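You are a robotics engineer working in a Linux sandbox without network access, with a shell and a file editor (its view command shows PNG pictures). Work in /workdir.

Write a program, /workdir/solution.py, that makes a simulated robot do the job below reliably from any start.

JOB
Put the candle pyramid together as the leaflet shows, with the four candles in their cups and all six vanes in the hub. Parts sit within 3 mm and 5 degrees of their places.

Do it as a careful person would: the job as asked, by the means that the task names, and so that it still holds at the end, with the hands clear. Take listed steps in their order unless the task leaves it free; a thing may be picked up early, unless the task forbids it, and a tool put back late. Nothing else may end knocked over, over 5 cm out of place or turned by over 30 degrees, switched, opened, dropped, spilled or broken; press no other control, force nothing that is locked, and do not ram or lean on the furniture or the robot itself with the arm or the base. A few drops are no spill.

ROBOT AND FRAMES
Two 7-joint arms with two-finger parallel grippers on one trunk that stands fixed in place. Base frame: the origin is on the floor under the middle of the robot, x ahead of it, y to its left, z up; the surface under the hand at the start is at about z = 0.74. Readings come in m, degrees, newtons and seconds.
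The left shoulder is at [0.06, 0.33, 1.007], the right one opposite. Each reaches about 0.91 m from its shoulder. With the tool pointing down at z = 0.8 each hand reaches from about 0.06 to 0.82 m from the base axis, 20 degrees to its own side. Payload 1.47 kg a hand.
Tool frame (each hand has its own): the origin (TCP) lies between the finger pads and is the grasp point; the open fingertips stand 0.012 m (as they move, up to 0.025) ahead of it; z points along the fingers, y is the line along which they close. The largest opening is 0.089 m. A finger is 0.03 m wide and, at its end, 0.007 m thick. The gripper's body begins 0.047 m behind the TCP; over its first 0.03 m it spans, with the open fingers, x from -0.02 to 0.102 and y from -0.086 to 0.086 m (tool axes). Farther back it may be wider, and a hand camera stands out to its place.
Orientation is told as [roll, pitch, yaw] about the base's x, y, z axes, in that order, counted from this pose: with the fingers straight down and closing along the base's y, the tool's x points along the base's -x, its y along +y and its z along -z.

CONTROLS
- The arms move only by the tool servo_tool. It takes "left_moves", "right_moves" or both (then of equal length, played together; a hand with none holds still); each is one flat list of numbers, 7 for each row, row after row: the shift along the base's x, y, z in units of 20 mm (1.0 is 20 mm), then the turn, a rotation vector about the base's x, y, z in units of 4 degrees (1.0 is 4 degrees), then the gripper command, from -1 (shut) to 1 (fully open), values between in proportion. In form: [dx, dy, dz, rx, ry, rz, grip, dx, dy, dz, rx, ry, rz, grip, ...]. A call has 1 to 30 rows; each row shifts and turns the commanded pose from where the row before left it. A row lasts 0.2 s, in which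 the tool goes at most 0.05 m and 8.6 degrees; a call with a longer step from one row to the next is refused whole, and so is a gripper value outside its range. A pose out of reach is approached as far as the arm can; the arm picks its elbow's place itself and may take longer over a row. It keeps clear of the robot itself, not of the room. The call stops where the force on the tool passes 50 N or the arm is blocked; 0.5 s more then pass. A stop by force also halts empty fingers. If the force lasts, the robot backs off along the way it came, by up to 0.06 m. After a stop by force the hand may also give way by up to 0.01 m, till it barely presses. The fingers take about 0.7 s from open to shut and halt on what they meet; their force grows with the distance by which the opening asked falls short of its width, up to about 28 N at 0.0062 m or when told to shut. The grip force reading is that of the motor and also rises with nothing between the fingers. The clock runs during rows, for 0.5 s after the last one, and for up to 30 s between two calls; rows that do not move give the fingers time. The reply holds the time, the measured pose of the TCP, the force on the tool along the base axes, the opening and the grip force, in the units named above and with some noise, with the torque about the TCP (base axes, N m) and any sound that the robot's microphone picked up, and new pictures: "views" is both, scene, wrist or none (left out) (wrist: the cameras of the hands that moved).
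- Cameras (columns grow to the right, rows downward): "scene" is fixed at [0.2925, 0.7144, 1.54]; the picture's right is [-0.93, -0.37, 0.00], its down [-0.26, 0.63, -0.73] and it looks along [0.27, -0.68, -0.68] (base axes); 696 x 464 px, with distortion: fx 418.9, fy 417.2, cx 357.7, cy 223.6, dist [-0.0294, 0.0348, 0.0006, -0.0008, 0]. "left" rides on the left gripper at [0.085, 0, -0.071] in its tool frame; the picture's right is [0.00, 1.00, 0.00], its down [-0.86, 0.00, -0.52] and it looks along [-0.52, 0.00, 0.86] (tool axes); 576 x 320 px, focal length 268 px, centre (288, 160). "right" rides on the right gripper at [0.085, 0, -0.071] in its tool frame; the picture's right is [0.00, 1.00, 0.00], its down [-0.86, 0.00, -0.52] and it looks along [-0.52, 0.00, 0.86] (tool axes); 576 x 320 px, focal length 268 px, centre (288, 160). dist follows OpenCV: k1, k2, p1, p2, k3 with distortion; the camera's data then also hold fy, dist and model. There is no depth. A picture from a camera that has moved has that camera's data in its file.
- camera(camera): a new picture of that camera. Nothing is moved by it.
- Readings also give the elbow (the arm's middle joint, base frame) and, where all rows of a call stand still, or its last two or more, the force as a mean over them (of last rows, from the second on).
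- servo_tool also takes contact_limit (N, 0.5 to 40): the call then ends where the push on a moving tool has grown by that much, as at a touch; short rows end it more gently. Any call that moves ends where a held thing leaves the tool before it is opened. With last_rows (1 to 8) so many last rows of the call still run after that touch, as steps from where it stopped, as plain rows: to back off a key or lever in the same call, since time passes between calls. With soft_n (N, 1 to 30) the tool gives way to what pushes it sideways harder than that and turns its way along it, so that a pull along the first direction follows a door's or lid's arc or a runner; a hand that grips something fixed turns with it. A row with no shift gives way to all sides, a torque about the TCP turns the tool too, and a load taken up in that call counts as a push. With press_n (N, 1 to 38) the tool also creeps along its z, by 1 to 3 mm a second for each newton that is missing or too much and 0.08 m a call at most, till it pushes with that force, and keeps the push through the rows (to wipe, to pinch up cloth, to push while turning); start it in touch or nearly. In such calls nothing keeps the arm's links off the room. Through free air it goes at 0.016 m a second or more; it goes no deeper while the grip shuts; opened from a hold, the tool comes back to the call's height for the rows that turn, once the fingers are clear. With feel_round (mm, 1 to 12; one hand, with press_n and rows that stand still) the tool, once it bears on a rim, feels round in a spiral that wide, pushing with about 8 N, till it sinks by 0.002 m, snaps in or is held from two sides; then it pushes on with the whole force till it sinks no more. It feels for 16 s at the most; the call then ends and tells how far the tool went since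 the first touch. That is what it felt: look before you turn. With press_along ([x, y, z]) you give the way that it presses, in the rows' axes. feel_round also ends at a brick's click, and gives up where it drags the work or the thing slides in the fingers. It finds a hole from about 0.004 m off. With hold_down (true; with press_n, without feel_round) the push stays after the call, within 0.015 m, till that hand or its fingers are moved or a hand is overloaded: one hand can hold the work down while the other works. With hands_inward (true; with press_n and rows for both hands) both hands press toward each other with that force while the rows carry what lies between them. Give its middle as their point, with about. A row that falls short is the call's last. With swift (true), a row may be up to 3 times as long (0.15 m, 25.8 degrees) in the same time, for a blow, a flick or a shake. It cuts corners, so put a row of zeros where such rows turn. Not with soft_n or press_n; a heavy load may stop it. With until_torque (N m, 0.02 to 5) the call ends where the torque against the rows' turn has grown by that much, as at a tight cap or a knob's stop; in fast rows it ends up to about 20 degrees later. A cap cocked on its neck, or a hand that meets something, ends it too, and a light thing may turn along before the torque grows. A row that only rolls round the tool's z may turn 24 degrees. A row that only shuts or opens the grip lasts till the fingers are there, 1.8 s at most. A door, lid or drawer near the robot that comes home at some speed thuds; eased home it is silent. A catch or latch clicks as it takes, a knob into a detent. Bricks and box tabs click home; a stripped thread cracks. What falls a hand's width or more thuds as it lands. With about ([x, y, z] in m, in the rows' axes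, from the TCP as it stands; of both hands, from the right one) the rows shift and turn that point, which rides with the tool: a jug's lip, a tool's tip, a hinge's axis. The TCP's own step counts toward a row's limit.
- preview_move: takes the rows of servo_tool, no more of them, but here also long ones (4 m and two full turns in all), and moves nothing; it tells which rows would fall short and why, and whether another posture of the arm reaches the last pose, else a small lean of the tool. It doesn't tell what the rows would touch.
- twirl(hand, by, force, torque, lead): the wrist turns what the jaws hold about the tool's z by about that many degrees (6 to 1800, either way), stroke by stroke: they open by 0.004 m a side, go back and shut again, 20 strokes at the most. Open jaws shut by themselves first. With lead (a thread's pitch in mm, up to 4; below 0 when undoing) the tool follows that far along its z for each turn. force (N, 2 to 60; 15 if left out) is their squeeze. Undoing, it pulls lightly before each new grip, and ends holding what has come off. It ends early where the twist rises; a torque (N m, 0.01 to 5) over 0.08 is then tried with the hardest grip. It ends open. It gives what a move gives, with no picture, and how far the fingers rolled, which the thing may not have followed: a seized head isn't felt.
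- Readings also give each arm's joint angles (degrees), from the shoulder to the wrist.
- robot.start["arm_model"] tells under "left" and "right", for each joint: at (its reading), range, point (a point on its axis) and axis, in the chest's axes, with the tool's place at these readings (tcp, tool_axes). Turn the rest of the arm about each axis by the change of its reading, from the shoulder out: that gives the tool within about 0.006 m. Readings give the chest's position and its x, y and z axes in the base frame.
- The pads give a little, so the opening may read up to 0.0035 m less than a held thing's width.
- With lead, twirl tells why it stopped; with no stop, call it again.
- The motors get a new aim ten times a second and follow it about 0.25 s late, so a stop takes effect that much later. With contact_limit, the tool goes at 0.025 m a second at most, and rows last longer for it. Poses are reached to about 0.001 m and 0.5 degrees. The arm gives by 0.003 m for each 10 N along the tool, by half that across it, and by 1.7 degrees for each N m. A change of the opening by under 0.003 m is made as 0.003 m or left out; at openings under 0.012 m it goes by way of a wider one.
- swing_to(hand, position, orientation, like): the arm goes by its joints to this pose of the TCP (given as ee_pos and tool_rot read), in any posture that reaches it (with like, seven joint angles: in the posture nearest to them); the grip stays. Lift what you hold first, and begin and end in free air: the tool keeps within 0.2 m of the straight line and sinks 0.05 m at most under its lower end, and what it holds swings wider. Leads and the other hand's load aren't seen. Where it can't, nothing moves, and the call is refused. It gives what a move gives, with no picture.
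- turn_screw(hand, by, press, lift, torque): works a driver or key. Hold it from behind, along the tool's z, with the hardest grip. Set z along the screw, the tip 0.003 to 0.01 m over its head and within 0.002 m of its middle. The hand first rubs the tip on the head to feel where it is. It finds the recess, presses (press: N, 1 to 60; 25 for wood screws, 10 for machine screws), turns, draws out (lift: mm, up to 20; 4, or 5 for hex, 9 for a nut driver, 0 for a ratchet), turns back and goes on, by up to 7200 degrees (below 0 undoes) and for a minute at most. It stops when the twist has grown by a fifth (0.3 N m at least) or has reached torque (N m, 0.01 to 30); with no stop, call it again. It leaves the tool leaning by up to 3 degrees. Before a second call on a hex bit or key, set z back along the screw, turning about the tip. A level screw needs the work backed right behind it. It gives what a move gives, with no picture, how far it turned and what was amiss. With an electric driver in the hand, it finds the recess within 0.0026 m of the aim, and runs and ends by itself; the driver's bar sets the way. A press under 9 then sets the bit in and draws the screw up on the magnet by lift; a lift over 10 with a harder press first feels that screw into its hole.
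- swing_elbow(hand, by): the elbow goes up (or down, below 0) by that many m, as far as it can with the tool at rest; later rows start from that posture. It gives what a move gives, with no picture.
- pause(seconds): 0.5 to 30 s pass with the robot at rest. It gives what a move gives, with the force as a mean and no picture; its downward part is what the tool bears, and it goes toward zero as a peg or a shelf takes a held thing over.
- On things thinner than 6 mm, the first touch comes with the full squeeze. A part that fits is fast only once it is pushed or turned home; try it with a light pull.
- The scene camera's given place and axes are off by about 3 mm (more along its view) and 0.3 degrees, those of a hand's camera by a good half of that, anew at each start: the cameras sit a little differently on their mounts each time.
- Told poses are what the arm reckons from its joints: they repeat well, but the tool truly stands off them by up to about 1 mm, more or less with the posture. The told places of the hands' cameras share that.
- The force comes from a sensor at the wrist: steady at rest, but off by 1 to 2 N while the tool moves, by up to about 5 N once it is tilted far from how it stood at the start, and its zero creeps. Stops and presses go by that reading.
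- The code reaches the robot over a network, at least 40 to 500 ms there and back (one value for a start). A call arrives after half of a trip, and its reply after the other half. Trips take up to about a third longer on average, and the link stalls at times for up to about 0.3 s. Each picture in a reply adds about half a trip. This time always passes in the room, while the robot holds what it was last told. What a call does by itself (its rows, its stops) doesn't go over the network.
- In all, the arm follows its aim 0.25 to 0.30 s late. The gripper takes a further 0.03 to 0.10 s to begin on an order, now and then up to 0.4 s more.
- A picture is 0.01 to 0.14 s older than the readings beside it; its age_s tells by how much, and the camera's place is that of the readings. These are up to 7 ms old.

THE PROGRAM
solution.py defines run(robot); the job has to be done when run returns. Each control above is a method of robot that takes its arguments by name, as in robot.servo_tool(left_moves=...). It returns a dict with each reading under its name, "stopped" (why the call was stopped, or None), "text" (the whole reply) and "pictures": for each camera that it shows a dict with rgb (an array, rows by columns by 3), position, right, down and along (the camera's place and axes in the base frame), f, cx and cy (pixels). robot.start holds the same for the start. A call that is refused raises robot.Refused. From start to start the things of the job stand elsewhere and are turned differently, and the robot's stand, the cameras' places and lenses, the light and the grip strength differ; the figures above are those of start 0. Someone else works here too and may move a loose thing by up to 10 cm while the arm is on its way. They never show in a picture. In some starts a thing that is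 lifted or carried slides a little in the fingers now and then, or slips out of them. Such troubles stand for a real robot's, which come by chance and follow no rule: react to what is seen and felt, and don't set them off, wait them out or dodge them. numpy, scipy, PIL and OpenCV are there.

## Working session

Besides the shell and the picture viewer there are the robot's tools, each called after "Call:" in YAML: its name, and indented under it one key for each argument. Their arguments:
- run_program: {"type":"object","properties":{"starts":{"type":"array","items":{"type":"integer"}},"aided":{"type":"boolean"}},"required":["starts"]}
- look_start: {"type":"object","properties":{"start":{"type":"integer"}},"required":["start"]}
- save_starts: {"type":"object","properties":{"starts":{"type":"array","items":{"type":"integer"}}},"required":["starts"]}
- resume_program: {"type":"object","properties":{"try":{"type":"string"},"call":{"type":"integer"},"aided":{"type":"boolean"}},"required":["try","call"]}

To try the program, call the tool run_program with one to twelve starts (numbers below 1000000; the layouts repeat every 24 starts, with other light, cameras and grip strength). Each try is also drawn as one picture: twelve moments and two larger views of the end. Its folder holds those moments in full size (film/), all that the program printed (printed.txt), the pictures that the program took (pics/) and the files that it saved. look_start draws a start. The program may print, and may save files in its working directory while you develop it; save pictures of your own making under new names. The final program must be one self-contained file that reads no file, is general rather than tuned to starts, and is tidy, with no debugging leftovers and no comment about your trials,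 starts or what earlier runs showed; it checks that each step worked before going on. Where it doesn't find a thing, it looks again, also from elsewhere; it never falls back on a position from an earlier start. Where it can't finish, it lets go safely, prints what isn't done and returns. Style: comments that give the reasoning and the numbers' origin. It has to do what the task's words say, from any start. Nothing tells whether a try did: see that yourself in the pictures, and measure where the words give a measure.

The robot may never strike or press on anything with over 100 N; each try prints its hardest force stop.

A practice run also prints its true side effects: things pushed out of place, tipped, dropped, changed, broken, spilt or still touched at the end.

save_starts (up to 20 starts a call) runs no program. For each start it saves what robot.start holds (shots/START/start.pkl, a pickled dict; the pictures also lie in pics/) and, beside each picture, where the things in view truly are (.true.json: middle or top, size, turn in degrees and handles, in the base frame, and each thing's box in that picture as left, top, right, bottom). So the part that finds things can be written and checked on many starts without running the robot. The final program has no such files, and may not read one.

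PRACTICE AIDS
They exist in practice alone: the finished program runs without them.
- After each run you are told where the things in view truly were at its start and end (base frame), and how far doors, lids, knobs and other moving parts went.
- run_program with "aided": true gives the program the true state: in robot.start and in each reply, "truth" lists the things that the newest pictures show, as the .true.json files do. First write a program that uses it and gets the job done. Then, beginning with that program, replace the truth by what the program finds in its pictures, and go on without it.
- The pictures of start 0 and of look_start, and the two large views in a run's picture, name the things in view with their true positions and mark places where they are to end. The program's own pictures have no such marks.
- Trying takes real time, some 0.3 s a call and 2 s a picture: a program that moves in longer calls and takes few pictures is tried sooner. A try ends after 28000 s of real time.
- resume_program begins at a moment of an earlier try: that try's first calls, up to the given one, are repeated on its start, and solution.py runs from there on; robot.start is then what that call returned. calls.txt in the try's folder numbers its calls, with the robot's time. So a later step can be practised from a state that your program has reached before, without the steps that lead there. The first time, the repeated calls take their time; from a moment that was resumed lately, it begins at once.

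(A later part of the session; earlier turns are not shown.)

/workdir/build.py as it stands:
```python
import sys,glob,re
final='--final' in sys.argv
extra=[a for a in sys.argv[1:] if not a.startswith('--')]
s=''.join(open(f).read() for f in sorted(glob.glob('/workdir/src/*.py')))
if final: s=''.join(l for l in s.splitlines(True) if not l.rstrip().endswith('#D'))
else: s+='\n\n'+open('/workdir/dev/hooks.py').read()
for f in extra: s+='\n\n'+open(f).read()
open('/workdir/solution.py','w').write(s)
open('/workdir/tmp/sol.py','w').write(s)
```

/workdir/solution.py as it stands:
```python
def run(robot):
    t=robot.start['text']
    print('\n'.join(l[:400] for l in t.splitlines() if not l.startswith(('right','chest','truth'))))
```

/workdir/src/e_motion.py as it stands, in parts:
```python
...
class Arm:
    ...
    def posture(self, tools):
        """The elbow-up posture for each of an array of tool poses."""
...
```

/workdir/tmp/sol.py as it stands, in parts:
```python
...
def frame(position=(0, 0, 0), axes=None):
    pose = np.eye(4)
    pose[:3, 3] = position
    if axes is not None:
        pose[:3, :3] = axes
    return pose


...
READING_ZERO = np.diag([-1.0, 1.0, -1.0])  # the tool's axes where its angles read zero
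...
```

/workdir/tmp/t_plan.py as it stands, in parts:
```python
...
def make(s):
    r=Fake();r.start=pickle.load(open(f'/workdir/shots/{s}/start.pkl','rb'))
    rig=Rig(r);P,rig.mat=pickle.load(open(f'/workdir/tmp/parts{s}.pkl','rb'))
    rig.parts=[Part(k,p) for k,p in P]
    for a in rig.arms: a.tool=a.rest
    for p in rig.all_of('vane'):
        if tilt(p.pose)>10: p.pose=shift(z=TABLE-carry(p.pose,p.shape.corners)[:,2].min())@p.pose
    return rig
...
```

```bash
cd /workdir/tmp && cat kin.py | head -60; cat > t_e.py <<'EOF'
from t_plan import *
rig=make(11);a=rig.arms[1]
for pos,rot,el in (([0.6046,0.0256,0.8574],[-0.2,76.1,59.9],[0.348,0.4009,1.0289]),([0.3304,0.142,1.0894],[58.4,-49.6,15.6],[0.2702,0.2891,1.214])):
    T=frame(pos,Rotation.from_euler('xyz',rot,degrees=True).as_matrix()@READING_ZERO);p=a.posture(T[None])
    print(p.strain,p.roll,p.elbow.round(3),el,p.wrist.round(3),T[:3,2].round(2))
m=rig.robot.start['arm_model']['left']
for k in m: print(k,np.round(m[k],3).tolist())
EOF
python3 t_e.py
```

```text
def fk(m,q):
    R=np.eye(3);t=np.zeros(3);pts=[];axs=[]
    for p,a,d in zip(m['point'],m['axis'],np.array(q)-np.array(m['at'])):
        p=np.array(p);a=np.array(a);a=a/np.linalg.norm(a)
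        pts.append(R@p+t);axs.append(R@a)
        Q=Rot.from_rotvec(a*np.radians(d)).as_matrix()
        t=t+R@(p-Q@p);R=R@Q
    return R@np.array(m['tcp'])+t,R@np.array(m['tool_axes']).T,np.array(pts),np.array(axs)
def swivel(m,q):
    _,_,P,A=fk(m,q)
    S,E,W=P[0],P[3],P[5];n=(W-S)/np.linalg.norm(W-S)
    up=np.array([0,0,1.])-n[2]*n;up/=np.linalg.norm(up);side=np.cross(up,n)
    return np.degrees(np.arctan2((E-S)@side,(E-S)@up))
[0.64624254] [129.27765695] [[0.343 0.294 1.092]] [0.348, 0.4009, 1.0289] [[0.667 0.253 0.963]] [-0.48 -0.84 -0.24]
[0.72840858] [76.12609299] [[0.097 0.252 1.292]] [0.2702, 0.2891, 1.214] [[ 0.247 -0.059  1.228]] [ 0.16  0.93 -0.34]
at [61.0, -22.92, -22.07, 116.84, -8.41, 84.55, -138.65]
range [[-175.0, 175.0], [-116.0, 118.0], [-175.0, 175.0], [-3.0, 181.0], [-175.0, 175.0], [-95.0, 178.0], [-175.0, 175.0]]
point [[0.06, 0.33, 0.0], [0.06, 0.33, 0.0], [0.005, 0.43, 0.27], [0.044, 0.4, 0.289], [0.313, 0.179, 0.333], [0.313, 0.179, 0.333], [0.37, 0.128, 0.236]]
axis [[0.0, 0.0, -1.0], [0.875, 0.485, 0.0], [0.189, -0.341, -0.921], [0.643, 0.752, -0.146], [-0.748, 0.657, 0.094], [0.66, 0.751, -0.001], [-0.0, 0.002, 1.0]]Traceback (most recent call last):
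  File "/workdir/tmp/t_e.py", line 7, in <module>
    for k in m: print(k,np.round(m[k],3).tolist())
                        ~~~~~~~~^^^^^^^^
    return _wrapfunc(a, 'round', decimals=decimals, out=out)
    return _wrapit(obj, method, *args, **kwds)
    result = getattr(arr, method)(*args, **kwds)
numpy._core._exceptions._UFuncOutputCastingError: Cannot cast ufunc 'multiply' output from dtype('float64') to dtype('bool') with casting rule 'same_kind'
```

```bash
cd /workdir && wc -l src/*.py dev/*.py build.py
```

```text
   237 src/a_geometry.py
   201 src/b_parts.py
   164 src/c_vision.py
   275 src/d_search.py
   341 src/e_motion.py
   345 src/f_plan.py
   194 src/g_look.py
   235 src/h_work.py
    20 dev/collect.py
    34 dev/hooks.py
     9 build.py
  2055 total
```

```bash
cd /workdir && cat src/a_geometry.py src/b_parts.py
```

```text
import functools
import itertools
from dataclasses import dataclass, replace
from typing import Callable, Sequence

import cv2
import numpy as np
from scipy import ndimage
from scipy.spatial import ConvexHull, KDTree
from scipy.spatial.distance import cdist
from scipy.spatial.transform import Rotation, Slerp

MM = 0.001
UP = np.array([0.0, 0.0, 1.0])
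TABLE = 0.74  # height of the work mat, from the task


# ---------------------------------------------------------------------------
# Poses are 4 x 4 matrices in metres; angles are in degrees unless said otherwise.
# ---------------------------------------------------------------------------

def frame(position=(0, 0, 0), axes=None):
    pose = np.eye(4)
    pose[:3, 3] = position
    if axes is not None:
        pose[:3, :3] = axes
    return pose


def shift(x=0.0, y=0.0, z=0.0):
    return frame((x, y, z))


def turn(axis, degrees):
    i, j = {"x": (1, 2), "y": (2, 0), "z": (0, 1)}[axis]
    pose = np.eye(4)
    pose[i, i] = pose[j, j] = np.cos(np.radians(degrees))
    pose[j, i] = np.sin(np.radians(degrees))
    pose[i, j] = -pose[j, i]
    return pose


def inverse(pose):
    return frame(-pose[:3, :3].T @ pose[:3, 3], pose[:3, :3].T)


def carry(pose, points):
    """Points given in the frame `pose`, expressed in its parent frame."""
    return np.asarray(points) @ pose[:3, :3].T + pose[:3, 3]


def nudge(step):
    """The small motion for a six-vector: a shift and a rotation vector in radians."""
    return frame(step[:3], cv2.Rodrigues(np.array(step[3:], float))[0])


def as_step(pose):
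    return np.r_[pose[:3, 3], Rotation.from_matrix(pose[:3, :3]).as_rotvec()]


def unit(vectors):
    return vectors / np.maximum(np.linalg.norm(vectors, axis=-1, keepdims=True), 1e-12)


def angle_between(a, b):
    return np.degrees(np.arccos(np.clip(np.sum(unit(a) * unit(b), axis=-1), -1, 1)))


def heading(pose):
    return np.degrees(np.arctan2(pose[1, 0], pose[0, 0]))


def tilt(pose):
    return angle_between(pose[:3, 2], UP)


def gap(a, b):
    return np.linalg.norm(a[:3, 3] - b[:3, 3])


def aligning(a, b):
    """The shortest turn that takes direction a to direction b."""
    axis = unit(np.cross(a, b))
    return frame(axes=Rotation.from_rotvec(axis * np.radians(angle_between(a, b))).as_matrix())


def spread(shifts, turns):
    """Standard deviations of a pose in its own axes, from millimetres and degrees."""
    return np.r_[np.broadcast_to(shifts, 3) * MM, np.radians(np.broadcast_to(turns, 3))] + 1e-7


# ---------------------------------------------------------------------------
# Shapes: convex solids for sight lines and clearances, edges for fitting to pictures.
# ---------------------------------------------------------------------------

BEVELS = unit(np.array([d for d in itertools.product((-1, 0, 1), repeat=3) if any(d)], float))


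class Solid:
    """A convex body. The largest height over its planes is close to the distance from it."""

    def __init__(self, corners, colour):
        self.colour = colour
        hull = ConvexHull(corners)
        self.corners = corners[hull.vertices]
        self.facets, self.facet_normals = corners[hull.simplices], hull.equations[:, :3]
        # Bevel planes keep that height near the true distance beside edges and corners.
        normals = np.vstack([hull.equations[:, :3], BEVELS])
        self.normals = normals[np.unique(normals.round(3) + 0.0, axis=0, return_index=True)[1]]
        self.offsets = (self.corners @ self.normals.T).max(axis=0)
        self.low, self.high = corners.min(axis=0), corners.max(axis=0)

    def distance(self, points):
        return (points @ self.normals.T - self.offsets).max(axis=1)

    def blocks(self, points, eye):
        """Which sight lines from the points to the eye pass through the body."""
        inside_by = 0.12 * MM  # an edge on the surface must not be hidden by its own body
        start = points @ self.normals.T - self.offsets + inside_by
        slope = (eye @ self.normals.T - self.offsets + inside_by) - start
        crossing = -start / np.where(np.abs(slope) < 1e-12, 1e-12, slope)
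        enters = np.where(slope < -1e-12, crossing, 0.0).max(axis=1)
        leaves = np.where(slope < -1e-12, 1.0, crossing).min(axis=1)
        return enters < leaves


class Shape:
    """A rigid thing, built up from measures in millimetres."""

    def __init__(self, colour=None, pitch=2.0):
        self.colour = colour  # of the solids that are added next
        self.pitch = pitch  # spacing of the sample points along the edges
        self.solids = []
        self.points, self.tangents = np.zeros((0, 3)), np.zeros((0, 3))
        self.walls = np.zeros((0, 5))  # samples of turned surfaces: x, y, z, radius, slope

    def paint(self, colour):
        self.colour = colour
        return self

    def solid(self, corners):
        self.solids.append(Solid(np.array(corners, float) * MM, self.colour))
        return self

    def line(self, corners, closed=False):
        corners = np.array(corners, float)
        for a, b in zip(corners, np.roll(corners, -1, axis=0)[:None if closed else -1]):
            count = max(1, round(np.linalg.norm(b - a) / self.pitch - 0.26))
            along = (np.arange(count)[:, None] + 1) / (count + 1)
            self.points = np.vstack([self.points, (a + along * (b - a)) * MM])
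            self.tangents = np.vstack([self.tangents, np.tile(unit(b - a), (count, 1))])
        return self

    def ring(self, radius, z, at=(0, 0)):
        count = int(np.clip(2 * np.pi * radius / self.pitch, 16, 90))
        c, s = (wave(np.arange(count) * 2 * np.pi / count) for wave in (np.cos, np.sin))
        points = np.c_[at[0] + radius * c, at[1] + radius * s, np.full(count, z)]
        self.points = np.vstack([self.points, points * MM])
        self.tangents = np.vstack([self.tangents, np.c_[-s, c, np.zeros(count)]])
        return self

    def box(self, xs, ys, zs, edges=True):
        self.solid(list(itertools.product(xs, ys, zs)))
        if edges:
            plan = [(xs[0], ys[0]), (xs[1], ys[0]), (xs[1], ys[1]), (xs[0], ys[1])]
            for z in zs:
                self.line([(x, y, z) for x, y in plan], closed=True)
            for x, y in plan:
                self.line([(x, y, z) for z in zs])
        return self

    def turned(self, profile, at=(0, 0), edges=True):
        """A convex body of revolution; the profile lists (radius, z) from the bottom up."""
        angles = np.radians(np.arange(0, 360, 15 if max(profile)[0] > 20 else 30))
        self.solid([(at[0] + r * np.cos(a), at[1] + r * np.sin(a), z)
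                    for r, z in profile for a in angles])
        for (r0, z0), (r1, z1) in zip(profile, profile[1:] if edges else []):
            count = max(1, round((z1 - z0) / self.pitch - 0.26))
            along = (np.arange(count) + 1) / (count + 1)
            wall = np.c_[np.tile(at, (count, 1)), z0 + along * (z1 - z0), r0 + along * (r1 - r0)]
            self.walls = np.vstack([self.walls, np.c_[wall * MM, np.full(count, (r1 - r0) / (z1 - z0))]])
        return self

    def corners(self):
        return np.vstack([solid.corners for solid in self.solids])

    def middle(self):
        return (self.corners.min(axis=0) + self.corners.max(axis=0)) / 2

    def surface(self):
        """Points strewn over the solids' faces, and the outward normal at each."""
        facets = np.vstack([solid.facets for solid in self.solids])
        areas = np.linalg.norm(np.cross(facets[:, 1] - facets[:, 0], facets[:, 2] - facets[:, 0]), axis=1)
        random = np.random.default_rng(0)
        chosen = random.choice(len(facets), 3000, p=areas ** 0.7 / np.sum(areas ** 0.7))
        points = np.einsum("nk,nkd->nd", random.dirichlet([1, 1, 1], len(chosen)), facets[chosen])
        return points, np.vstack([solid.facet_normals for solid in self.solids])[chosen]

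    def contour(self, eye):
        """Edge points and their directions, with the outlines of turned surfaces as seen from the eye."""
        x, y, z, radius, slope = self.walls.T
        cosine = (radius + slope * (eye[2] - z)) / np.maximum(np.hypot(eye[0] - x, eye[1] - y), 1e-9)
        has_outline = np.abs(cosine) < 1
        points, tangents = [self.points], [self.tangents]
        for side in (-1, 1):
            angle = np.arctan2(eye[1] - y, eye[0] - x) + side * np.arccos(np.clip(cosine, -1, 1))
            c, s = np.cos(angle), np.sin(angle)
            points.append(np.c_[x + radius * c, y + radius * s, z][has_outline])
            tangents.append(unit(np.c_[slope * c, slope * s, np.ones(len(c))])[has_outline])
        return np.vstack(points), np.vstack(tangents)

    def hides(self, points, eye):
        hidden = np.zeros(len(points), bool)
        sight = unit(points - eye)
        for solid in self.solids:
            middle = (solid.low + solid.high) / 2 - eye
            off_line = middle @ middle - (sight @ middle) ** 2
            near = ~hidden & (off_line < np.sum((solid.high - solid.low) ** 2) / 4)
            if near.any():
                hidden[near] = solid.blocks(points[near], eye)
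        return hidden

    def distance(self, points, within):
        """Distance of each point from the shape, exact only up to `within` (one value per point)."""
        result = np.full(len(points), np.inf)
        corners = self.corners
        beyond = np.maximum(corners.min(axis=0) - points, points - corners.max(axis=0)).max(axis=1)
        close = np.flatnonzero(beyond < within)
        points, within = points[close], within[close]
        for solid in self.solids if len(close) else []:
            near = np.maximum(solid.low - points, points - solid.high).max(axis=1) < within
            if near.any():
                result[close[near]] = np.minimum(result[close[near]], solid.distance(points[near]))
        return result


# ---------------------------------------------------------------------------
# The kit. All measures (mm) were taken from close-up pictures of the parts.
# Each part's frame has z up along its axis and its origin at its foot.
# ---------------------------------------------------------------------------

SOCKETS = [(-78, 0), (78, 0)]
CUPS = [(-51.1, -65.35), (-51.1, 65.35), (51.1, -65.35), (51.1, 65.35)]
BASE_TOP, SOCKET_TOP, CUP_TOP, BEARING_TOP = 24, 41.3, 38, 47
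SHAFT_LENGTH, DISC_TOP, COLLAR_TOP = 217, 30, 52
PILLAR_LENGTH, PILLAR_TENON = 159, 16
HUB_TOP, SLOT_RADIUS = 21.7, 31.2
VANE_TENON = 15
BLADE = shift(z=12 * MM) @ turn("x", 28.3)  # the blade's plane in the vane's frame
TURNTABLE_SEAT, CANDLE_SEAT, HUB_BORE = 25, 25, 20
HOLDER_TOP, LEAFLET_DEPTH = 20, 192


def base_shape():
    shape = Shape("dark").turned([(105, 0), (105, 17), (101, BASE_TOP)], edges=False)
    shape.ring(101, BASE_TOP).ring(105, 17)
    for at in SOCKETS:
        shape.turned([(12.75, BASE_TOP), (12.75, SOCKET_TOP)], at)
        shape.ring(12.75, SOCKET_TOP, at).ring(5.2, SOCKET_TOP, at).ring(12.75, BASE_TOP, at)
    shape.paint("light").turned([(7.8, BASE_TOP), (7.8, BEARING_TOP)]).ring(7.8, BEARING_TOP).ring(4.5, BEARING_TOP)
    for at in CUPS:
        shape.turned([(9.3, BASE_TOP), (9.3, CUP_TOP)], at)
        shape.ring(9.3, CUP_TOP, at).ring(8.2, CUP_TOP, at).ring(15.65, 24.8, at)
    return shape


def turntable_shape():
    shape = Shape("white").turned([(52, 24), (52, DISC_TOP)]).ring(52, 24).ring(52, DISC_TOP)
    shape.paint(None).turned([(1.5, 0), (3, 2), (3, 24)])
    shape.turned([(9, DISC_TOP), (9, COLLAR_TOP)]).ring(9, DISC_TOP).ring(9, COLLAR_TOP)
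    shape.turned([(3, COLLAR_TOP), (3, SHAFT_LENGTH - 2), (1.5, SHAFT_LENGTH)])
    return shape.ring(1.5, SHAFT_LENGTH)


def tree_shape():
    shape = Shape("fir", 1.5).ring(3.7, 75)
    for profile in ([(24, 0), (24, 9.5), (16.5, 19.8)], [(20, 19.8), (20, 29), (13.5, 38.7)],
                    [(16, 38.7), (16, 47), (11, 56.6)], [(12, 56.6), (12, 65.5), (6.3, 75)]):
        shape.turned(profile).ring(*profile[0])
    return shape


def pillar_shape():
    shape = Shape("light", 1.5).turned([(7, 41), (7.8, 62), (7.8, 97), (7, 118)])
    for end in (lambda z: z, lambda z: PILLAR_LENGTH - z):
        for profile in ([(2.8, 0), (4.9, 4), (4.9, PILLAR_TENON)], [(9, PILLAR_TENON), (9, 31), (7, 34)],
                        [(7, 34), (9, 37.5), (7, 41)]):
            shape.turned(sorted(((r, end(z)) for r, z in profile), key=lambda point: point[1]))
        shape.ring(2.8, end(0)).ring(9, end(PILLAR_TENON)).ring(4.9, end(PILLAR_TENON)).ring(9, end(37.5))
    return shape


def bar_shape():
    shape = Shape("dark").box((-94, 94), (-11.8, 11.8), (0, 14))
    for z in (0, 14):
        shape.ring(3.3, z).ring(5.3, z, SOCKETS[0]).ring(5.3, z, SOCKETS[1])
    return shape


def candle_shape():
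    shape = Shape("red", 1.2).turned([(5, 0), (7, 2), (7, 63), (2, 70)]).ring(7, 2)
    return shape.paint(None).turned([(0.6, 70), (0.6, 75)], edges=False)


def hub_shape():
    shape = Shape("red", 1.5).turned([(46, 0), (46, HUB_TOP)]).ring(46, 0).ring(46, HUB_TOP)
    shape.paint("light").turned([(8, HUB_TOP), (9.8, 33), (9.8, 42), (5.2, 50)]).ring(8, HUB_TOP).ring(5.2, 50)
    slot = [(SLOT_RADIUS + x, y, HUB_TOP) for x, y in ((-6.1, -4.1), (6.1, -4.1), (6.1, 4.1), (-6.1, 4.1))]
    for angle in range(0, 360, 60):
        shape.line(carry(turn("z", angle), slot), closed=True)
    return shape


def vane_shape():
    """The origin is where the tenon leaves the block; x runs out along the blade."""
    half = [(20.2, 9.2), (94.2, 23.3), (100, 19.7), (104, 4.3)]
    outline = half + [(x, -y) for x, y in reversed(half)]
    faces = [carry(BLADE, np.array([(x, y, z) for x, y in outline]) * MM) / MM for z in (-1, 1)]
    shape = Shape("light", 1.5).solid(np.vstack(faces)).line(faces[0], closed=True).line(faces[1], closed=True)
    shape.box((-7.9, 8.9), (-6, 6), (0, 18)).box((8.9, 30.3), (-2.6, 2.6), (10, 16))
    shape.box((-6, 6), (-4, 4), (2 - VANE_TENON, 0))
    return shape.paint(None).box((-4.5, 4.5), (-2.5, 2.5), (-VANE_TENON, 2 - VANE_TENON), edges=False)


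def holder_shape(length, width, height=HOLDER_TOP):
    """One of the wooden blocks that the parts come in."""
    return Shape("light", 3).box((-length / 2, length / 2), (-width / 2, width / 2), (0, height))


def leaflet_shape():
    """An A3 sheet that leans back on its stand; the origin is the middle of its lower edge."""
    face = carry(turn("y", 29), [(0, -212, 0), (0, 212, 0), (0, 212, 308), (0, -212, 308)])
    return Shape().solid(np.vstack([face, face[:2] + (LEAFLET_DEPTH, 0, 0)]))


SHAPES = {"base": base_shape(), "turntable": turntable_shape(), "tree": tree_shape(),
          "pillar": pillar_shape(), "bar": bar_shape(), "candle": candle_shape(), "hub": hub_shape(),
          "vane": vane_shape(), "leaflet": leaflet_shape(),
          "rack": holder_shape(48, 320).box((24, 40), (-160, 160), (0, 10)),
          "rest": holder_shape(110, 110, 28), "pillar block": holder_shape(100, 70),
          "candle block": holder_shape(86, 86),
          # The space that the finished pyramid will take up.
          "pyramid": Shape().box((-94, 94), (-75, 75), (0, 182), False).turned([(138, 220), (138, 275)], edges=False)}


@dataclass(eq=False)
class Part:
    kind: str
    pose: np.ndarray
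    seat: "Seat" = None  # where in the pyramid it has been put

    @property
    def shape(self):
        return SHAPES[self.kind]

    @property
    def middle(self):
        return carry(self.pose, self.shape.middle)


@dataclass(eq=False)
class Seat:
    """A place for a part: its pose there in the carrier's frame, and how far it slides in."""
    carrier: Part
    local: np.ndarray
    depth: float

    @property
    def pose(self):
        return self.carrier.pose @ self.local


# ---------------------------------------------------------------------------
# The gripper, as measured in pictures from the other hand (tool axes, mm).
# ---------------------------------------------------------------------------

FULL_OPENING = 0.0888
HAND_BODY = Shape().box((-27, 27), (-52, 52), (-130, -47), False).box((62, 112), (-24, 24), (-106, -58), False)
HAND_BODY.turned([(42, -290), (42, -130)], edges=False)
CAMERA = frame((0.085, 0, -0.071), np.array([[0, -0.857, -0.515], [1, 0, 0], [0, -0.515, 0.857]]))


def fingertip(opening):
    """How far the tips stand ahead of the TCP: the fingers swing on links 60 mm long."""
    return 0.025 - 0.06 + np.sqrt(0.06 ** 2 - ((opening - 0.014) / 2) ** 2)


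@functools.lru_cache(maxsize=None)
def finger_shadow(opening):
    """What the fingers and their links hide from the hand's own camera."""
    shape, half, tip = Shape(), opening / MM / 2 + 0.3, fingertip(opening) / MM
    for side in (-1, 1):
        shape.box((-16, 16.5), (side * half, side * (half + 8)), (tip - 47, tip + 1), False)
        shape.box((-9, 9), (side * half, side * (half + 14.5)), (tip - 47, tip - 10), False)
        shape.box((-18, 19), (side * (half + 3), side * (half + 45)), (tip - 90, tip - 33), False)
    return shape


def finger_outline(opening):
    """The edges of the wide-open fingers that stand against the background."""
    shape, half, tip = Shape(pitch=1.0), opening / MM / 2, fingertip(opening) / MM
    for side in (-1, 1):
        shape.line([(15, side * (half + 7.57), tip - z) for z in (3, 13)])
        shape.line([(14, side * (half + y), tip - 0.4) for y in (3, 6.5)])
        shape.line([(x, side * (half + 0.42), tip - 0.7) for x in (-11, 11)])
        shape.line([(-15.4, side * (half + 0.42), tip - z) for z in (4, 26)])
    return shape


@functools.lru_cache(maxsize=None)
def hand_spheres(opening):
    """Spheres that fill the hand: rows of x, y, z, radius and the room to be kept round them."""
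    half, tip = opening / MM / 2, fingertip(opening) / MM
    rows = []

    def add(xs, ys, zs, radius, room):
        rows.extend((x, y, z, radius, room) for x, y, z in itertools.product(xs, ys, zs))

    def both(y):
        return -y, y

    add((-11.5, -4, 4, 11.5), both(half + 3.5), [tip - z for z in (3.5, 11, 20, 31, 42)], 3.5, 1)
    add((-4, 4), both(half + 9), (tip - 17, tip - 27), 4.5, 1)
    add((-7, 7), both(half + 12), [tip - 42], 10, 3)
    add([0], both(half + 27), [tip - 58], 11, 4)
    add([0], both(half + 38), [tip - 73], 11, 4)
    add((-11, 11), (-38, -13, 13, 38), [-59], 12, 4)
    add([0], (-24, 0, 24), (-76, -100), 27, 4)
    add([0], (-15, 15), [-128], 35, 5)
    add([0], [0], (-160, -195, -230), 40, 8)
    add([-45], (-8, 8), (-93, -111), 15, 6)  # the box on its back
    add([88], [0], [-82], 24, 6)  # the camera and its strut
    add([62], [0], [-105], 10, 6)
    add([45], [0], [-118], 10, 6)
    return np.array(rows) * MM
```

```bash
cd /workdir && cat src/c_vision.py src/d_search.py
```

```text
# ---------------------------------------------------------------------------
# Pictures, and fitting a shape's edges to them.
# ---------------------------------------------------------------------------

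class View:
    """A hand camera's picture, with where the camera, its own fingers and the other hand stood."""

    def __init__(self, picture, mount, tool, opening, other_hand=()):
        axes = np.column_stack([picture["right"], picture["down"], picture["along"]])
        self.told = frame(picture["position"], Rotation.from_matrix(axes).as_matrix())
        self.pose = self.told @ mount
        self.tool, self.opening = tool, opening
        self.hands = [(finger_shadow(round(opening, 3)), tool), *other_hand]
        self.focal = picture["f"]
        self.centre = np.array([picture["cx"], picture["cy"]]) - 0.5  # as an array index
        self.rgb = np.asarray(picture["rgb"], np.float32)
        self.size = np.array(self.rgb.shape[1::-1])

    @property
    def eye(self):
        return self.pose[:3, 3]

    def project(self, points):
        local = (points - self.eye) @ self.pose[:3, :3]
        return self.centre + self.focal * local[..., :2] / np.maximum(local[..., 2:], 1e-3)

    def covers(self, pixels, border=2):
        return np.all((pixels >= border) & (pixels <= self.size - 1 - border), axis=-1)

    def onto(self, pixels, height):
        """Where the sight lines of these pixels meet the level plane at this height."""
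        flat = (np.asarray(pixels, float) - self.centre) / self.focal
        sight = np.concatenate([flat, np.ones_like(flat[..., :1])], axis=-1) @ self.pose[:3, :3].T
        return self.eye + sight * (height - self.eye[2]) / np.minimum(sight[..., 2:], -1e-3)

    def sees(self, points, blockers, fingers=True):
        """Which points lie in the picture with no (shape, pose) and no hand in front of them."""
        seen = self.covers(self.project(points))
        for shape, pose in self.hands[0 if fingers else 1:] + list(blockers):
            back = inverse(pose)
            seen[seen] = ~shape.hides(carry(back, points[seen]), carry(back, self.eye))
        return seen

    def edges_of(self, shape, pose, blockers, fingers=True):
        """The shape's visible edge points and directions, in its own frame."""
        points, tangents = shape.contour(carry(inverse(pose), self.eye))
        seen = self.sees(carry(pose, points), [(shape, pose), *blockers], fingers)
        return points[seen], tangents[seen]

    def steps_across(self, pixels, normals, reach):
        """Colour steps along each normal: their offsets in pixels and how likely each is an edge."""
        offsets = np.arange(-reach - 2, reach + 2.1, 0.5)
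        along = normals[:, ::-1] * (1, -1)
        profile = 0
        for aside in (-1, 0, 1):  # averaging along the edge calms the grain
            at = ((pixels + aside * along)[:, None] + offsets[:, None] * normals[:, None]).astype(np.float32)
            profile = profile + cv2.remap(self.rgb, at[..., 0], at[..., 1], cv2.INTER_CUBIC,
                                          borderMode=cv2.BORDER_REPLICATE) / 3
        slope = np.linalg.norm(ndimage.gaussian_filter1d(profile, 1.2, axis=1, order=1, mode="nearest"), axis=2) * 2
        before, here, after = slope[:, :-2], slope[:, 1:-1], slope[:, 2:]
        peak = (here > before) & (here >= after)
        places = offsets[1:-1] + 0.25 * (before - after) / np.minimum(before - 2 * here + after, -1e-9) * peak
        # Grain stays under about 6 grey levels a pixel. Sharpening puts weaker
        # echoes up to 2.5 pixels beside a true edge.
        strongest = ndimage.maximum_filter1d(slope, 11, axis=1)[:, 1:-1]
        return places, peak * here ** 2 / (here ** 2 + 6.0 ** 2) * here / (strongest + 1e-9)


@dataclass
class Sighting:
    """A shape in a picture; `place` gives its pose for a vector of unknowns."""
    view: View
    shape: Shape
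    place: Callable
    blockers: Sequence = ()
    fingers: bool = True  # whether the camera's own fingers can hide it


@dataclass
class Fit:
    unknowns: np.ndarray
    shown: np.ndarray  # for each visible model edge point, how clearly its picture shows it (0 to 1)
    owners: np.ndarray  # and the sighting that it belongs to
    doubt: np.ndarray  # covariance of the unknowns
    pose: np.ndarray = None

    @property
    def support(self):
        return self.shown.sum() / max(len(self.shown), 1)


def fit_edges(sightings, sigma, reach=5, start=None):
    """Find the unknowns, each about 0 +- sigma, that lay the shapes' edges on the pictures' edges.

    `reach` is how many pixels away an edge is looked for. Each model point is
    drawn to the nearby colour steps, within a width that shrinks.
    """
    size = len(sigma)
    fit = Fit(np.zeros(size) if start is None else start, np.zeros(0), np.zeros(0, int), np.diag(sigma ** 2))
    for first, last in [(reach / 2, 2.0)] * (reach > 8) + [(min(reach, 8) / 2, 1.0), (1.2, 0.6), (0.7, 0.45)]:
        rows, places, weights, owners = [], [], [], []
        for index, item in enumerate(sightings):
            view, pose = item.view, item.place(fit.unknowns)
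            points, tangents = view.edges_of(item.shape, pose, item.blockers, item.fingers)
            if len(points):
                pixels = view.project(carry(pose, points))
                normals = unit(view.project(carry(pose, points + tangents * 1e-4)) - pixels)[:, ::-1] * (1, -1)
                moved = [view.project(carry(item.place(fit.unknowns + step), points)) for step in np.diag(sigma) * 1e-3]
                rows.append(np.einsum("knd,nd->nk", np.array(moved) - pixels, normals) * 1e3)
                offsets, strengths = view.steps_across(pixels, normals, np.ceil(2 * first))
                places.append(offsets)
                weights.append(strengths)
                owners += [index] * len(points)
        if not rows:
            break
        rows, places, weights, step = np.vstack(rows), np.vstack(places), np.vstack(weights), np.zeros(size)
        for width in np.geomspace(max(first, last), last, 10):
            pull = weights * np.exp(-0.5 * ((places - (rows @ step)[:, None]) / width) ** 2)
            total = pull.sum(axis=1)
            target = (pull * places).sum(axis=1) / (total + 1e-9)
            # Neighbouring points share their errors, so each counts as a one-pixel measure.
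            weighted = rows.T * total / (total + 0.15) / max(width, 1.0) ** 2
            doubt = np.linalg.inv(weighted @ rows + np.eye(size))
            step = doubt @ (weighted @ target - fit.unknowns / sigma)
        close = np.abs(places - (rows @ step)[:, None]) < 0.8
        fit = Fit(fit.unknowns + step * sigma, (weights * close).max(axis=1), np.array(owners),
                  doubt * np.outer(sigma, sigma))
    return fit


def fit_pose(shape, prior, views, sigma, about=None, blockers=(), reach=5, start=None):
    """Fit one shape, which is within `sigma` of `prior` as a motion of the frame `about`."""
    about = prior if about is None else about
    within = inverse(about) @ prior

    def place(step):
        return about @ nudge(step) @ within

    fit = fit_edges([Sighting(view, shape, place, blockers) for view in views], sigma, reach, start)
    fit.pose = place(fit.unknowns)
    return fit


def fit_mount(views, base=None):
    """Where one hand's camera truly sits: from its own fingers and, for the
    turn, from the base lying level on the table. Corrects the views."""
    def seen_as(view, pose, unknowns):
        return view.pose @ inverse(view.pose @ nudge(unknowns[:6])) @ pose

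    outline = finger_outline(views[0].opening)
    sightings = [Sighting(view, outline, lambda u, view=view: seen_as(view, view.tool @ nudge(u[6:12]), u), fingers=False)
                 for view in views]
    # The mount is off by up to 5 mm and half a degree; the fingers repeat to 0.3 mm.
    sigma = np.r_[spread(2.5, 0.3), spread(0.3, 0.1)]
    if base:
        sightings += [Sighting(view, base.shape, lambda u, view=view: seen_as(view, base.pose @ nudge(u[12:]), u))
                      for view in views]
        sigma = np.r_[sigma, spread((3, 3, 0.1), (0.02, 0.02, 2))]
    fit = fit_edges(sightings, sigma, reach=8 if base else 18)
    for view in views:
        view.pose = view.pose @ nudge(fit.unknowns[:6])
    return inverse(views[0].told) @ views[0].pose, fit


# ---------------------------------------------------------------------------
# Finding things. Every picture votes on which colour each small cell of space
# has; a part's colours are slid through those votes, and its edges then fitted.
# ---------------------------------------------------------------------------

COLOURS = ["unseen", "other", "mat", "fir", "red", "white", "dark", "light"]  # brass counts as light wood


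def lying(roll, pitch, height):
    return shift(z=height * MM) @ turn("y", pitch) @ turn("x", roll)


# How a loose thing lies firmly on the mat (on a face of its convex hull that has its
# centre of mass above it), and how it may also stand, in a holder or just balanced.
FLAT = lying(0, 0, 0)
FIRM = {"turntable": [lying(0, 26.5, 0.6), lying(0, 105, 58)],
        "tree": [FLAT, lying(0, 102, 25.5)],
        "pillar": [lying(0, 90, 9)],
        "candle": [FLAT, lying(0, 90, 7)],
        "bar": [FLAT, lying(90, 0, 11.8)],
        "vane": [lying(-80, -6, 6.7), lying(90, -8, 7.1), lying(-32, 13, 14.7), lying(152, 4, 19.3)]}
STANDING = {"turntable": [lying(0, 0, 6), FLAT], "pillar": [FLAT], "candle": [lying(0, 0, 6)],
            "vane": [lying(0, 3.4, 16)]}
RESTS = {kind: STANDING.get(kind, []) + FIRM.get(kind, [FLAT]) for kind in SHAPES}
# Pillars and vanes have the colour of their holders, so their seats are checked one by one.
SEATS = {"pillar block": ("pillar", [shift(x * MM, 0, 6 * MM) for x in (-25, 25)]),
         "rack": ("vane", [shift(-6 * MM, y * MM) @ lying(0, 3.4, HOLDER_TOP) for y in range(-130, 131, 52)])}
ROUND = ("turntable", "tree", "pillar", "candle")  # these look the same when turned about their axis


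def silhouette(view, shape, pose, border):
    """The pixels that a shape covers, and a border round them."""
    mask = np.zeros(view.rgb.shape[:2], np.uint8)
    for solid in shape.solids:
        corners = carry(pose, solid.corners)
        corners = corners[(corners - view.eye) @ view.pose[:3, 2] > 0.01]
        if len(corners) > 2:
            cv2.fillConvexPoly(mask, cv2.convexHull(view.project(corners).round().astype(np.int32)), 1)
    return cv2.dilate(mask, cv2.getStructuringElement(cv2.MORPH_ELLIPSE, (2 * border + 1,) * 2)) > 0


@functools.lru_cache(maxsize=40)
def colour_labels(view):
    """Each pixel's index in COLOURS. Taken as log ratios to the mat's green, the colours
    hardly change with light and camera; the limits lie midway between the measured ones."""
    logs = np.log(cv2.GaussianBlur(view.rgb, (0, 0), 0.7) + 6)
    tones = np.stack([logs[..., 0] - logs[..., 1], logs[..., 2] - logs[..., 1], logs[..., 1]])
    greenish = (tones[0] < -0.12) & (tones[0] > -0.5) & (tones[1] < 0.12) & (tones[2] > 3.8)
    mat = np.median(tones[:, greenish], axis=1) if greenish.mean() > 0.02 else np.array([-0.21, -0.16, 4.76])
    red, blue, bright = tones - mat[:, None, None]
    tests = {"unseen": np.any([silhouette(view, shape, pose, 4) for shape, pose in view.hands], axis=0),
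             "fir": red < -0.2, "mat": (red < 0.12) & (bright > -1), "red": (red > 0.75) & (blue > -0.5),
             "dark": (red > 0.3) & (blue - 0.25 * bright > -0.13), "other": bright < -1,
             "white": (red < 0.31) & (blue > -0.03), "light": red > 0.15}
    return np.select(list(tests.values()), [COLOURS.index(name) for name in tests], 1).astype(np.uint8)


def fill(views, part, blockers=()):
    """How much of a part has its colour in the pictures."""
    points, colours, weights = pattern(part.kind, 0)
    points = carry(part.pose, points[weights > 0])
    wanted = np.array([COLOURS.index(colour) for colour in colours[weights > 0]])
    right = seen = 0
    for view in views:
        visible = view.sees(points, blockers)
        found = colour_labels(view)[tuple(view.project(points[visible]).round().astype(int).T[::-1])]
        right, seen = right + np.sum(found == wanted[visible]), seen + np.count_nonzero(found)
    return right / max(seen, 1)


class Votes:
    """What the pictures say about the cells over a stretch of the table."""

    def __init__(self, views, low, high, pitch):
        self.views, self.pitch, self.origin = views, pitch, np.array([*low, TABLE])
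        ranges = [np.arange(a, b, pitch, dtype=np.float32) for a, b in zip(self.origin, (*high, TABLE + 0.155))]
        self.cells = np.stack(np.meshgrid(*ranges, indexing="ij"), axis=-1)
        self.pixels = [view.project(self.cells.reshape(len(self.cells), -1, 3)).round().clip(-1, 999).astype(np.int16)
                       for view in views]
        self.labels = [colour_labels(view) for view in views]
        self.claimed = [np.zeros(labels.shape, bool) for labels in self.labels]
        self.seen = self.gather([labels > 0 for labels in self.labels])

    def gather(self, images):
        total = sum(cv2.remap(image.astype(np.float32), pixels, None, cv2.INTER_NEAREST)
                    for image, pixels in zip(images, self.pixels))
        return total.reshape(self.cells.shape[:3])

    def share(self, colour):
        """1 where all pictures agree on the colour. Another colour may be something in front,
        but bare mat behind a cell shows that it is empty. The right colour says little where
        a known thing already accounts for it."""
        worth = np.array([{colour: 1.0, "unseen": 0.0}.get(name, -1.5 if name == "mat" else -0.5) for name in COLOURS])
        votes = self.gather([np.where(claimed, np.minimum(worth[labels], 0.35), worth[labels])
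                             for labels, claimed in zip(self.labels, self.claimed)])
        return np.clip(votes / np.maximum(self.seen, 1.5), 0, 1)

    def claim(self, part):
        own = [COLOURS.index(solid.colour) for solid in part.shape.solids if solid.colour]
        for view, labels, claimed in zip(self.views, self.labels, self.claimed):
            border = int(view.focal * 0.003 / np.linalg.norm(part.middle - view.eye)) + 1
            covered = silhouette(view, part.shape, part.pose, border)
            claimed |= covered & (np.isin(labels, own) if own else labels != COLOURS.index("light"))

    def nearest_views(self, point):
        views = sorted(self.views, key=lambda view: np.linalg.norm(view.eye - point))
        return [view for view in views if view.sees(point[None], [])[0]][:4]

    def largest(self, mask):
        """The x and y of the cells in the largest patch of a map."""
        patches, _ = ndimage.label(mask)
        return self.cells[:, :, 0, :2][patches == np.argmax(np.bincount(patches.ravel(), minlength=2)[1:]) + 1]

    def mat_corners(self):
        on_mat = self.largest(self.share("mat")[:, :, 0] > 0.6)
        return on_mat.min(axis=0), on_mat.max(axis=0)

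    def leaflet(self):
        """It is the largest white patch on the mat, once its printed pictures are closed over."""
        white = ndimage.binary_closing(self.share("white")[:, :, 0] > 0.38, iterations=3)
        patch = self.largest(ndimage.binary_opening(white, np.ones((9, 9))))
        if len(patch) * self.pitch ** 2 < 0.04:
            return None
        middle, _, angle = cv2.minAreaRect(patch / MM)
        facing = turn("z", (angle + 45) % 90 - 45)
        return Part("leaflet", shift(*np.array(middle) * MM, TABLE) @ facing @ shift(x=-LEAFLET_DEPTH / 2 * MM))

    def seated(self, holder, known):
        """The parts that stand in a holder's seats."""
        kind, seats = SEATS[holder.kind]
        away = holder.pose @ turn("z", 0 if holder.pose[0, 0] > 0 else 180)  # the blades point away from the robot
        found = []
        for pose in (away @ seat for seat in seats):
            if any(part.kind == kind and gap(part.pose, pose) < 0.01 for part in known):
                continue
            fit = fit_pose(SHAPES[kind], pose, self.nearest_views(pose[:3, 3]), spread((1.5, 1.5, 0.5), 1.5), reach=3,
                           blockers=[(part.shape, part.pose) for part in known])
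            dbg("      seat", kind, "%.2f %.2f" % (fit.support, fill(self.views, Part(kind, fit.pose))), fmt(inverse(pose) @ fit.pose))  #D
            if fit.support > 0.4 and fill(self.views, Part(kind, fit.pose)) > 0.9:
                found.append(Part(kind, fit.pose))
        return found

    def claim_beyond(self, low, high):
        """The tables next to the mat have their own colours and clutter."""
        for view, claimed in zip(self.views, self.claimed):
            ground = view.onto(np.indices(claimed.shape)[::-1].transpose(1, 2, 0), TABLE)[..., :2]
            claimed |= np.any((ground < low + 0.005) | (ground > high - 0.005), axis=-1)


@functools.lru_cache(maxsize=None)
def pattern(kind, rest_index):
    """Points that have a colour (weight above 0) or, just beside the thing, don't have it."""
    shape, rest, random = SHAPES[kind], RESTS[kind][rest_index], np.random.default_rng(0)
    points, colours, body = [], [], []
    for solid in shape.solids:
        inside = random.uniform(solid.low, solid.high, (30000, 3))
        inside = inside[solid.distance(inside) < 0]
        inside = inside[carry(rest, inside)[:, 2] < 0.15]
        if solid.colour:
            chosen = list(inside[:24 if points else 72])  # the first solid is the main one
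            points, colours = points + chosen, colours + [solid.colour] * len(chosen)
            body.append(carry(rest, inside[:4000]))
    body = np.vstack(body)
    angles = random.uniform(0, 2 * np.pi, (8, len(body)))
    beside = (body + 0.008 * np.stack([np.cos(angles), np.sin(angles), 0 * angles], axis=-1)).reshape(-1, 3)
    beside = beside[KDTree(body[:, :2]).query(beside[:, :2])[0] > 0.006]
    beside = carry(inverse(rest), random.permutation(beside)[:96])
    weights = np.r_[np.full(len(points), 1 / len(points)), np.full(len(beside), -1 / len(beside))]
    return np.vstack([points, beside]), np.array(colours + colours[:1] * len(beside)), weights


def freedom(kind):
    """How far a loose thing may be from a guess, as a motion about its middle in the base's
    axes. Vanes may lean on other things and the turntable tips; the rest lie level."""
    return {"vane": spread(3, 6), "turntable": spread((4, 4, 2), 3)}.get(kind, spread((4, 4, 0.2), (0.05, 0.05, 4)))


class Search:
    """The hunt for one kind of thing in a set of votes."""

    def __init__(self, votes, kind):
        self.votes, self.kind, self.shape = votes, kind, SHAPES[kind]
        self.shares = {colour: votes.share(colour) for colour in {solid.colour for solid in self.shape.solids} - {None}}

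    def scores(self, index, poses):
        """The match in colour, up to 1, of each pose."""
        points, colours, weights = pattern(self.kind, index)
        cells = (np.array([carry(pose, points) for pose in poses]) - self.votes.origin) / self.votes.pitch
        cells[..., 2] = np.maximum(cells[..., 2], 0)
        return sum(ndimage.map_coordinates(self.shares[colour], cells[:, colours == colour].transpose(2, 0, 1), order=1)
                   @ weights[colours == colour] for colour in set(colours))

    def slide(self):
        """Guesses (score, way of lying, pose), the best first: a few places for each heading."""
        found, pitch, size = [], self.votes.pitch, self.votes.seen.shape
        for index, rest in enumerate(RESTS[self.kind]):
            points, colours, weights = pattern(self.kind, index)
            anchor = carry(rest, points[:72].mean(axis=0))
            layer = self.shares[colours[0]][:, :, round(anchor[2] / pitch)]
            spots = np.argwhere(ndimage.maximum_filter(layer, 3) > 0.55)
            spots = spots[::1 + len(spots) // 4000]
            flat = np.ravel_multi_index((*spots.T, 0), size)
            upright_round = self.kind in (*ROUND, "hub") and tilt(rest) < 1
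            for angle in range(0, 60 if upright_round else 360, 6) if len(spots) else []:
                pose = turn("z", angle) @ frame(-anchor * (1, 1, 0)) @ rest
                offsets = np.round(carry(pose, points) / pitch).astype(int) @ (size[1] * size[2], size[2], 1)
                scores = sum(self.shares[colour].take(flat[:, None] + offsets[colours == colour], mode="clip")
                             @ weights[colours == colour] for colour in set(colours))
                for _ in range(3):
                    spot = spots[scores.argmax()]
                    found.append((scores.max(), index, frame(self.votes.cells[(*spot, 0)]) @ pose))
                    scores[np.linalg.norm(spots - spot, axis=1) * pitch < 0.03] = 0
        return sorted(found, key=lambda guess: -guess[0])

    def climb(self, index, pose):
        """Improve a guess by trying small changes to it."""
        random = np.random.default_rng(0)
        for size in np.geomspace(1, 0.15, 12):
            middle = frame(carry(pose, self.shape.middle))
            steps = random.normal(size=(50, 6)) * freedom(self.kind) * size * (np.arange(50) > 0)[:, None]
            poses = [middle @ nudge(step) @ inverse(middle) @ pose for step in steps]
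            pose = poses[self.scores(index, poses).argmax()]
        return pose

    def best(self, known, tries=12):
        """The best match that isn't one of the known things, and how good it is (up to 2)."""
        blockers = [(part.shape, part.pose) for part in known]
        taken = [part.middle for part in known if part.kind == self.kind]
        results, tried = [(None, 0.0)], []
        for score, index, pose in self.slide():
            if len(tried) == tries or score < 0.15 or score + 1.1 < max(quality for _, quality in results):
                break
            middle = carry(pose, self.shape.middle)
            alike = [other for other in tried if other[0] == index and np.linalg.norm(other[1] - middle) < 0.02]
            if any(np.linalg.norm(other - middle) < 0.012 for other in taken) or len(alike) >= self.headings(index) \
                    or any(angle_between(other[2], pose[:3, 0]) < 10 for other in alike):
                continue
            tried.append((index, middle, pose[:3, 0]))
            pose = self.climb(index, pose)
            fit = fit_pose(self.shape, pose, self.votes.nearest_views(middle), freedom(self.kind), frame(middle),
                           blockers, reach=4)
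            if len(fit.shown) > 30 and all(np.linalg.norm(other - carry(fit.pose, self.shape.middle)) > 0.012 for other in taken):
                results.append((Part(self.kind, fit.pose), self.scores(index, [fit.pose])[0] + fit.support))
                dbg("      try", self.kind, index, "%.2f %.2f %.2f" % (score, results[-1][1] - fit.support, fit.support), middle.round(3), round(heading(fit.pose)), round(tilt(fit.pose)))  #D
        return max(results, key=lambda result: result[1])

    def headings(self, index):
        """How many headings are worth a try at one place: colours don't show the hub's slots."""
        upright = tilt(RESTS[self.kind][index]) < 1
        return 4 if self.kind == "hub" else 1 if upright and self.kind in ROUND else 2


KIT = {"base": 1, "hub": 1, "turntable": 1, "tree": 1, "bar": 1, "candle": 4, "vane": 6, "pillar": 2}
HOLDERS = {"rack": 1, "pillar block": 1, "candle block": 1, "rest": 1}


def take_stock(votes, known):
    """Add what the votes show to the known things. Light wood comes last: first the
    holders with what stands in them, so that only loose pieces are left over."""
    for part in known:
        votes.claim(part)
    # True things score 1.1 to 1.8, chance likenesses under 1, and less in the rare colours.
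    # One block is much like another, so the clear matches among them are settled first.
    for kinds, least in ((list(KIT)[:-2], 0.9), (HOLDERS, 1.25), (HOLDERS, 1.05), (list(KIT)[-2:], 1.0)):
        for kind in kinds:
            while sum(part.kind == kind for part in known) < KIT.get(kind, 1):
                part, quality = Search(votes, kind).best(known)
                dbg("   found", kind, "%.2f" % quality, part and part.middle.round(3))  #D
                if quality < least:
                    break
                for found in [part] + (votes.seated(part, known + [part]) if kind in SEATS else []):
                    votes.claim(found)
                    known.append(found)
```

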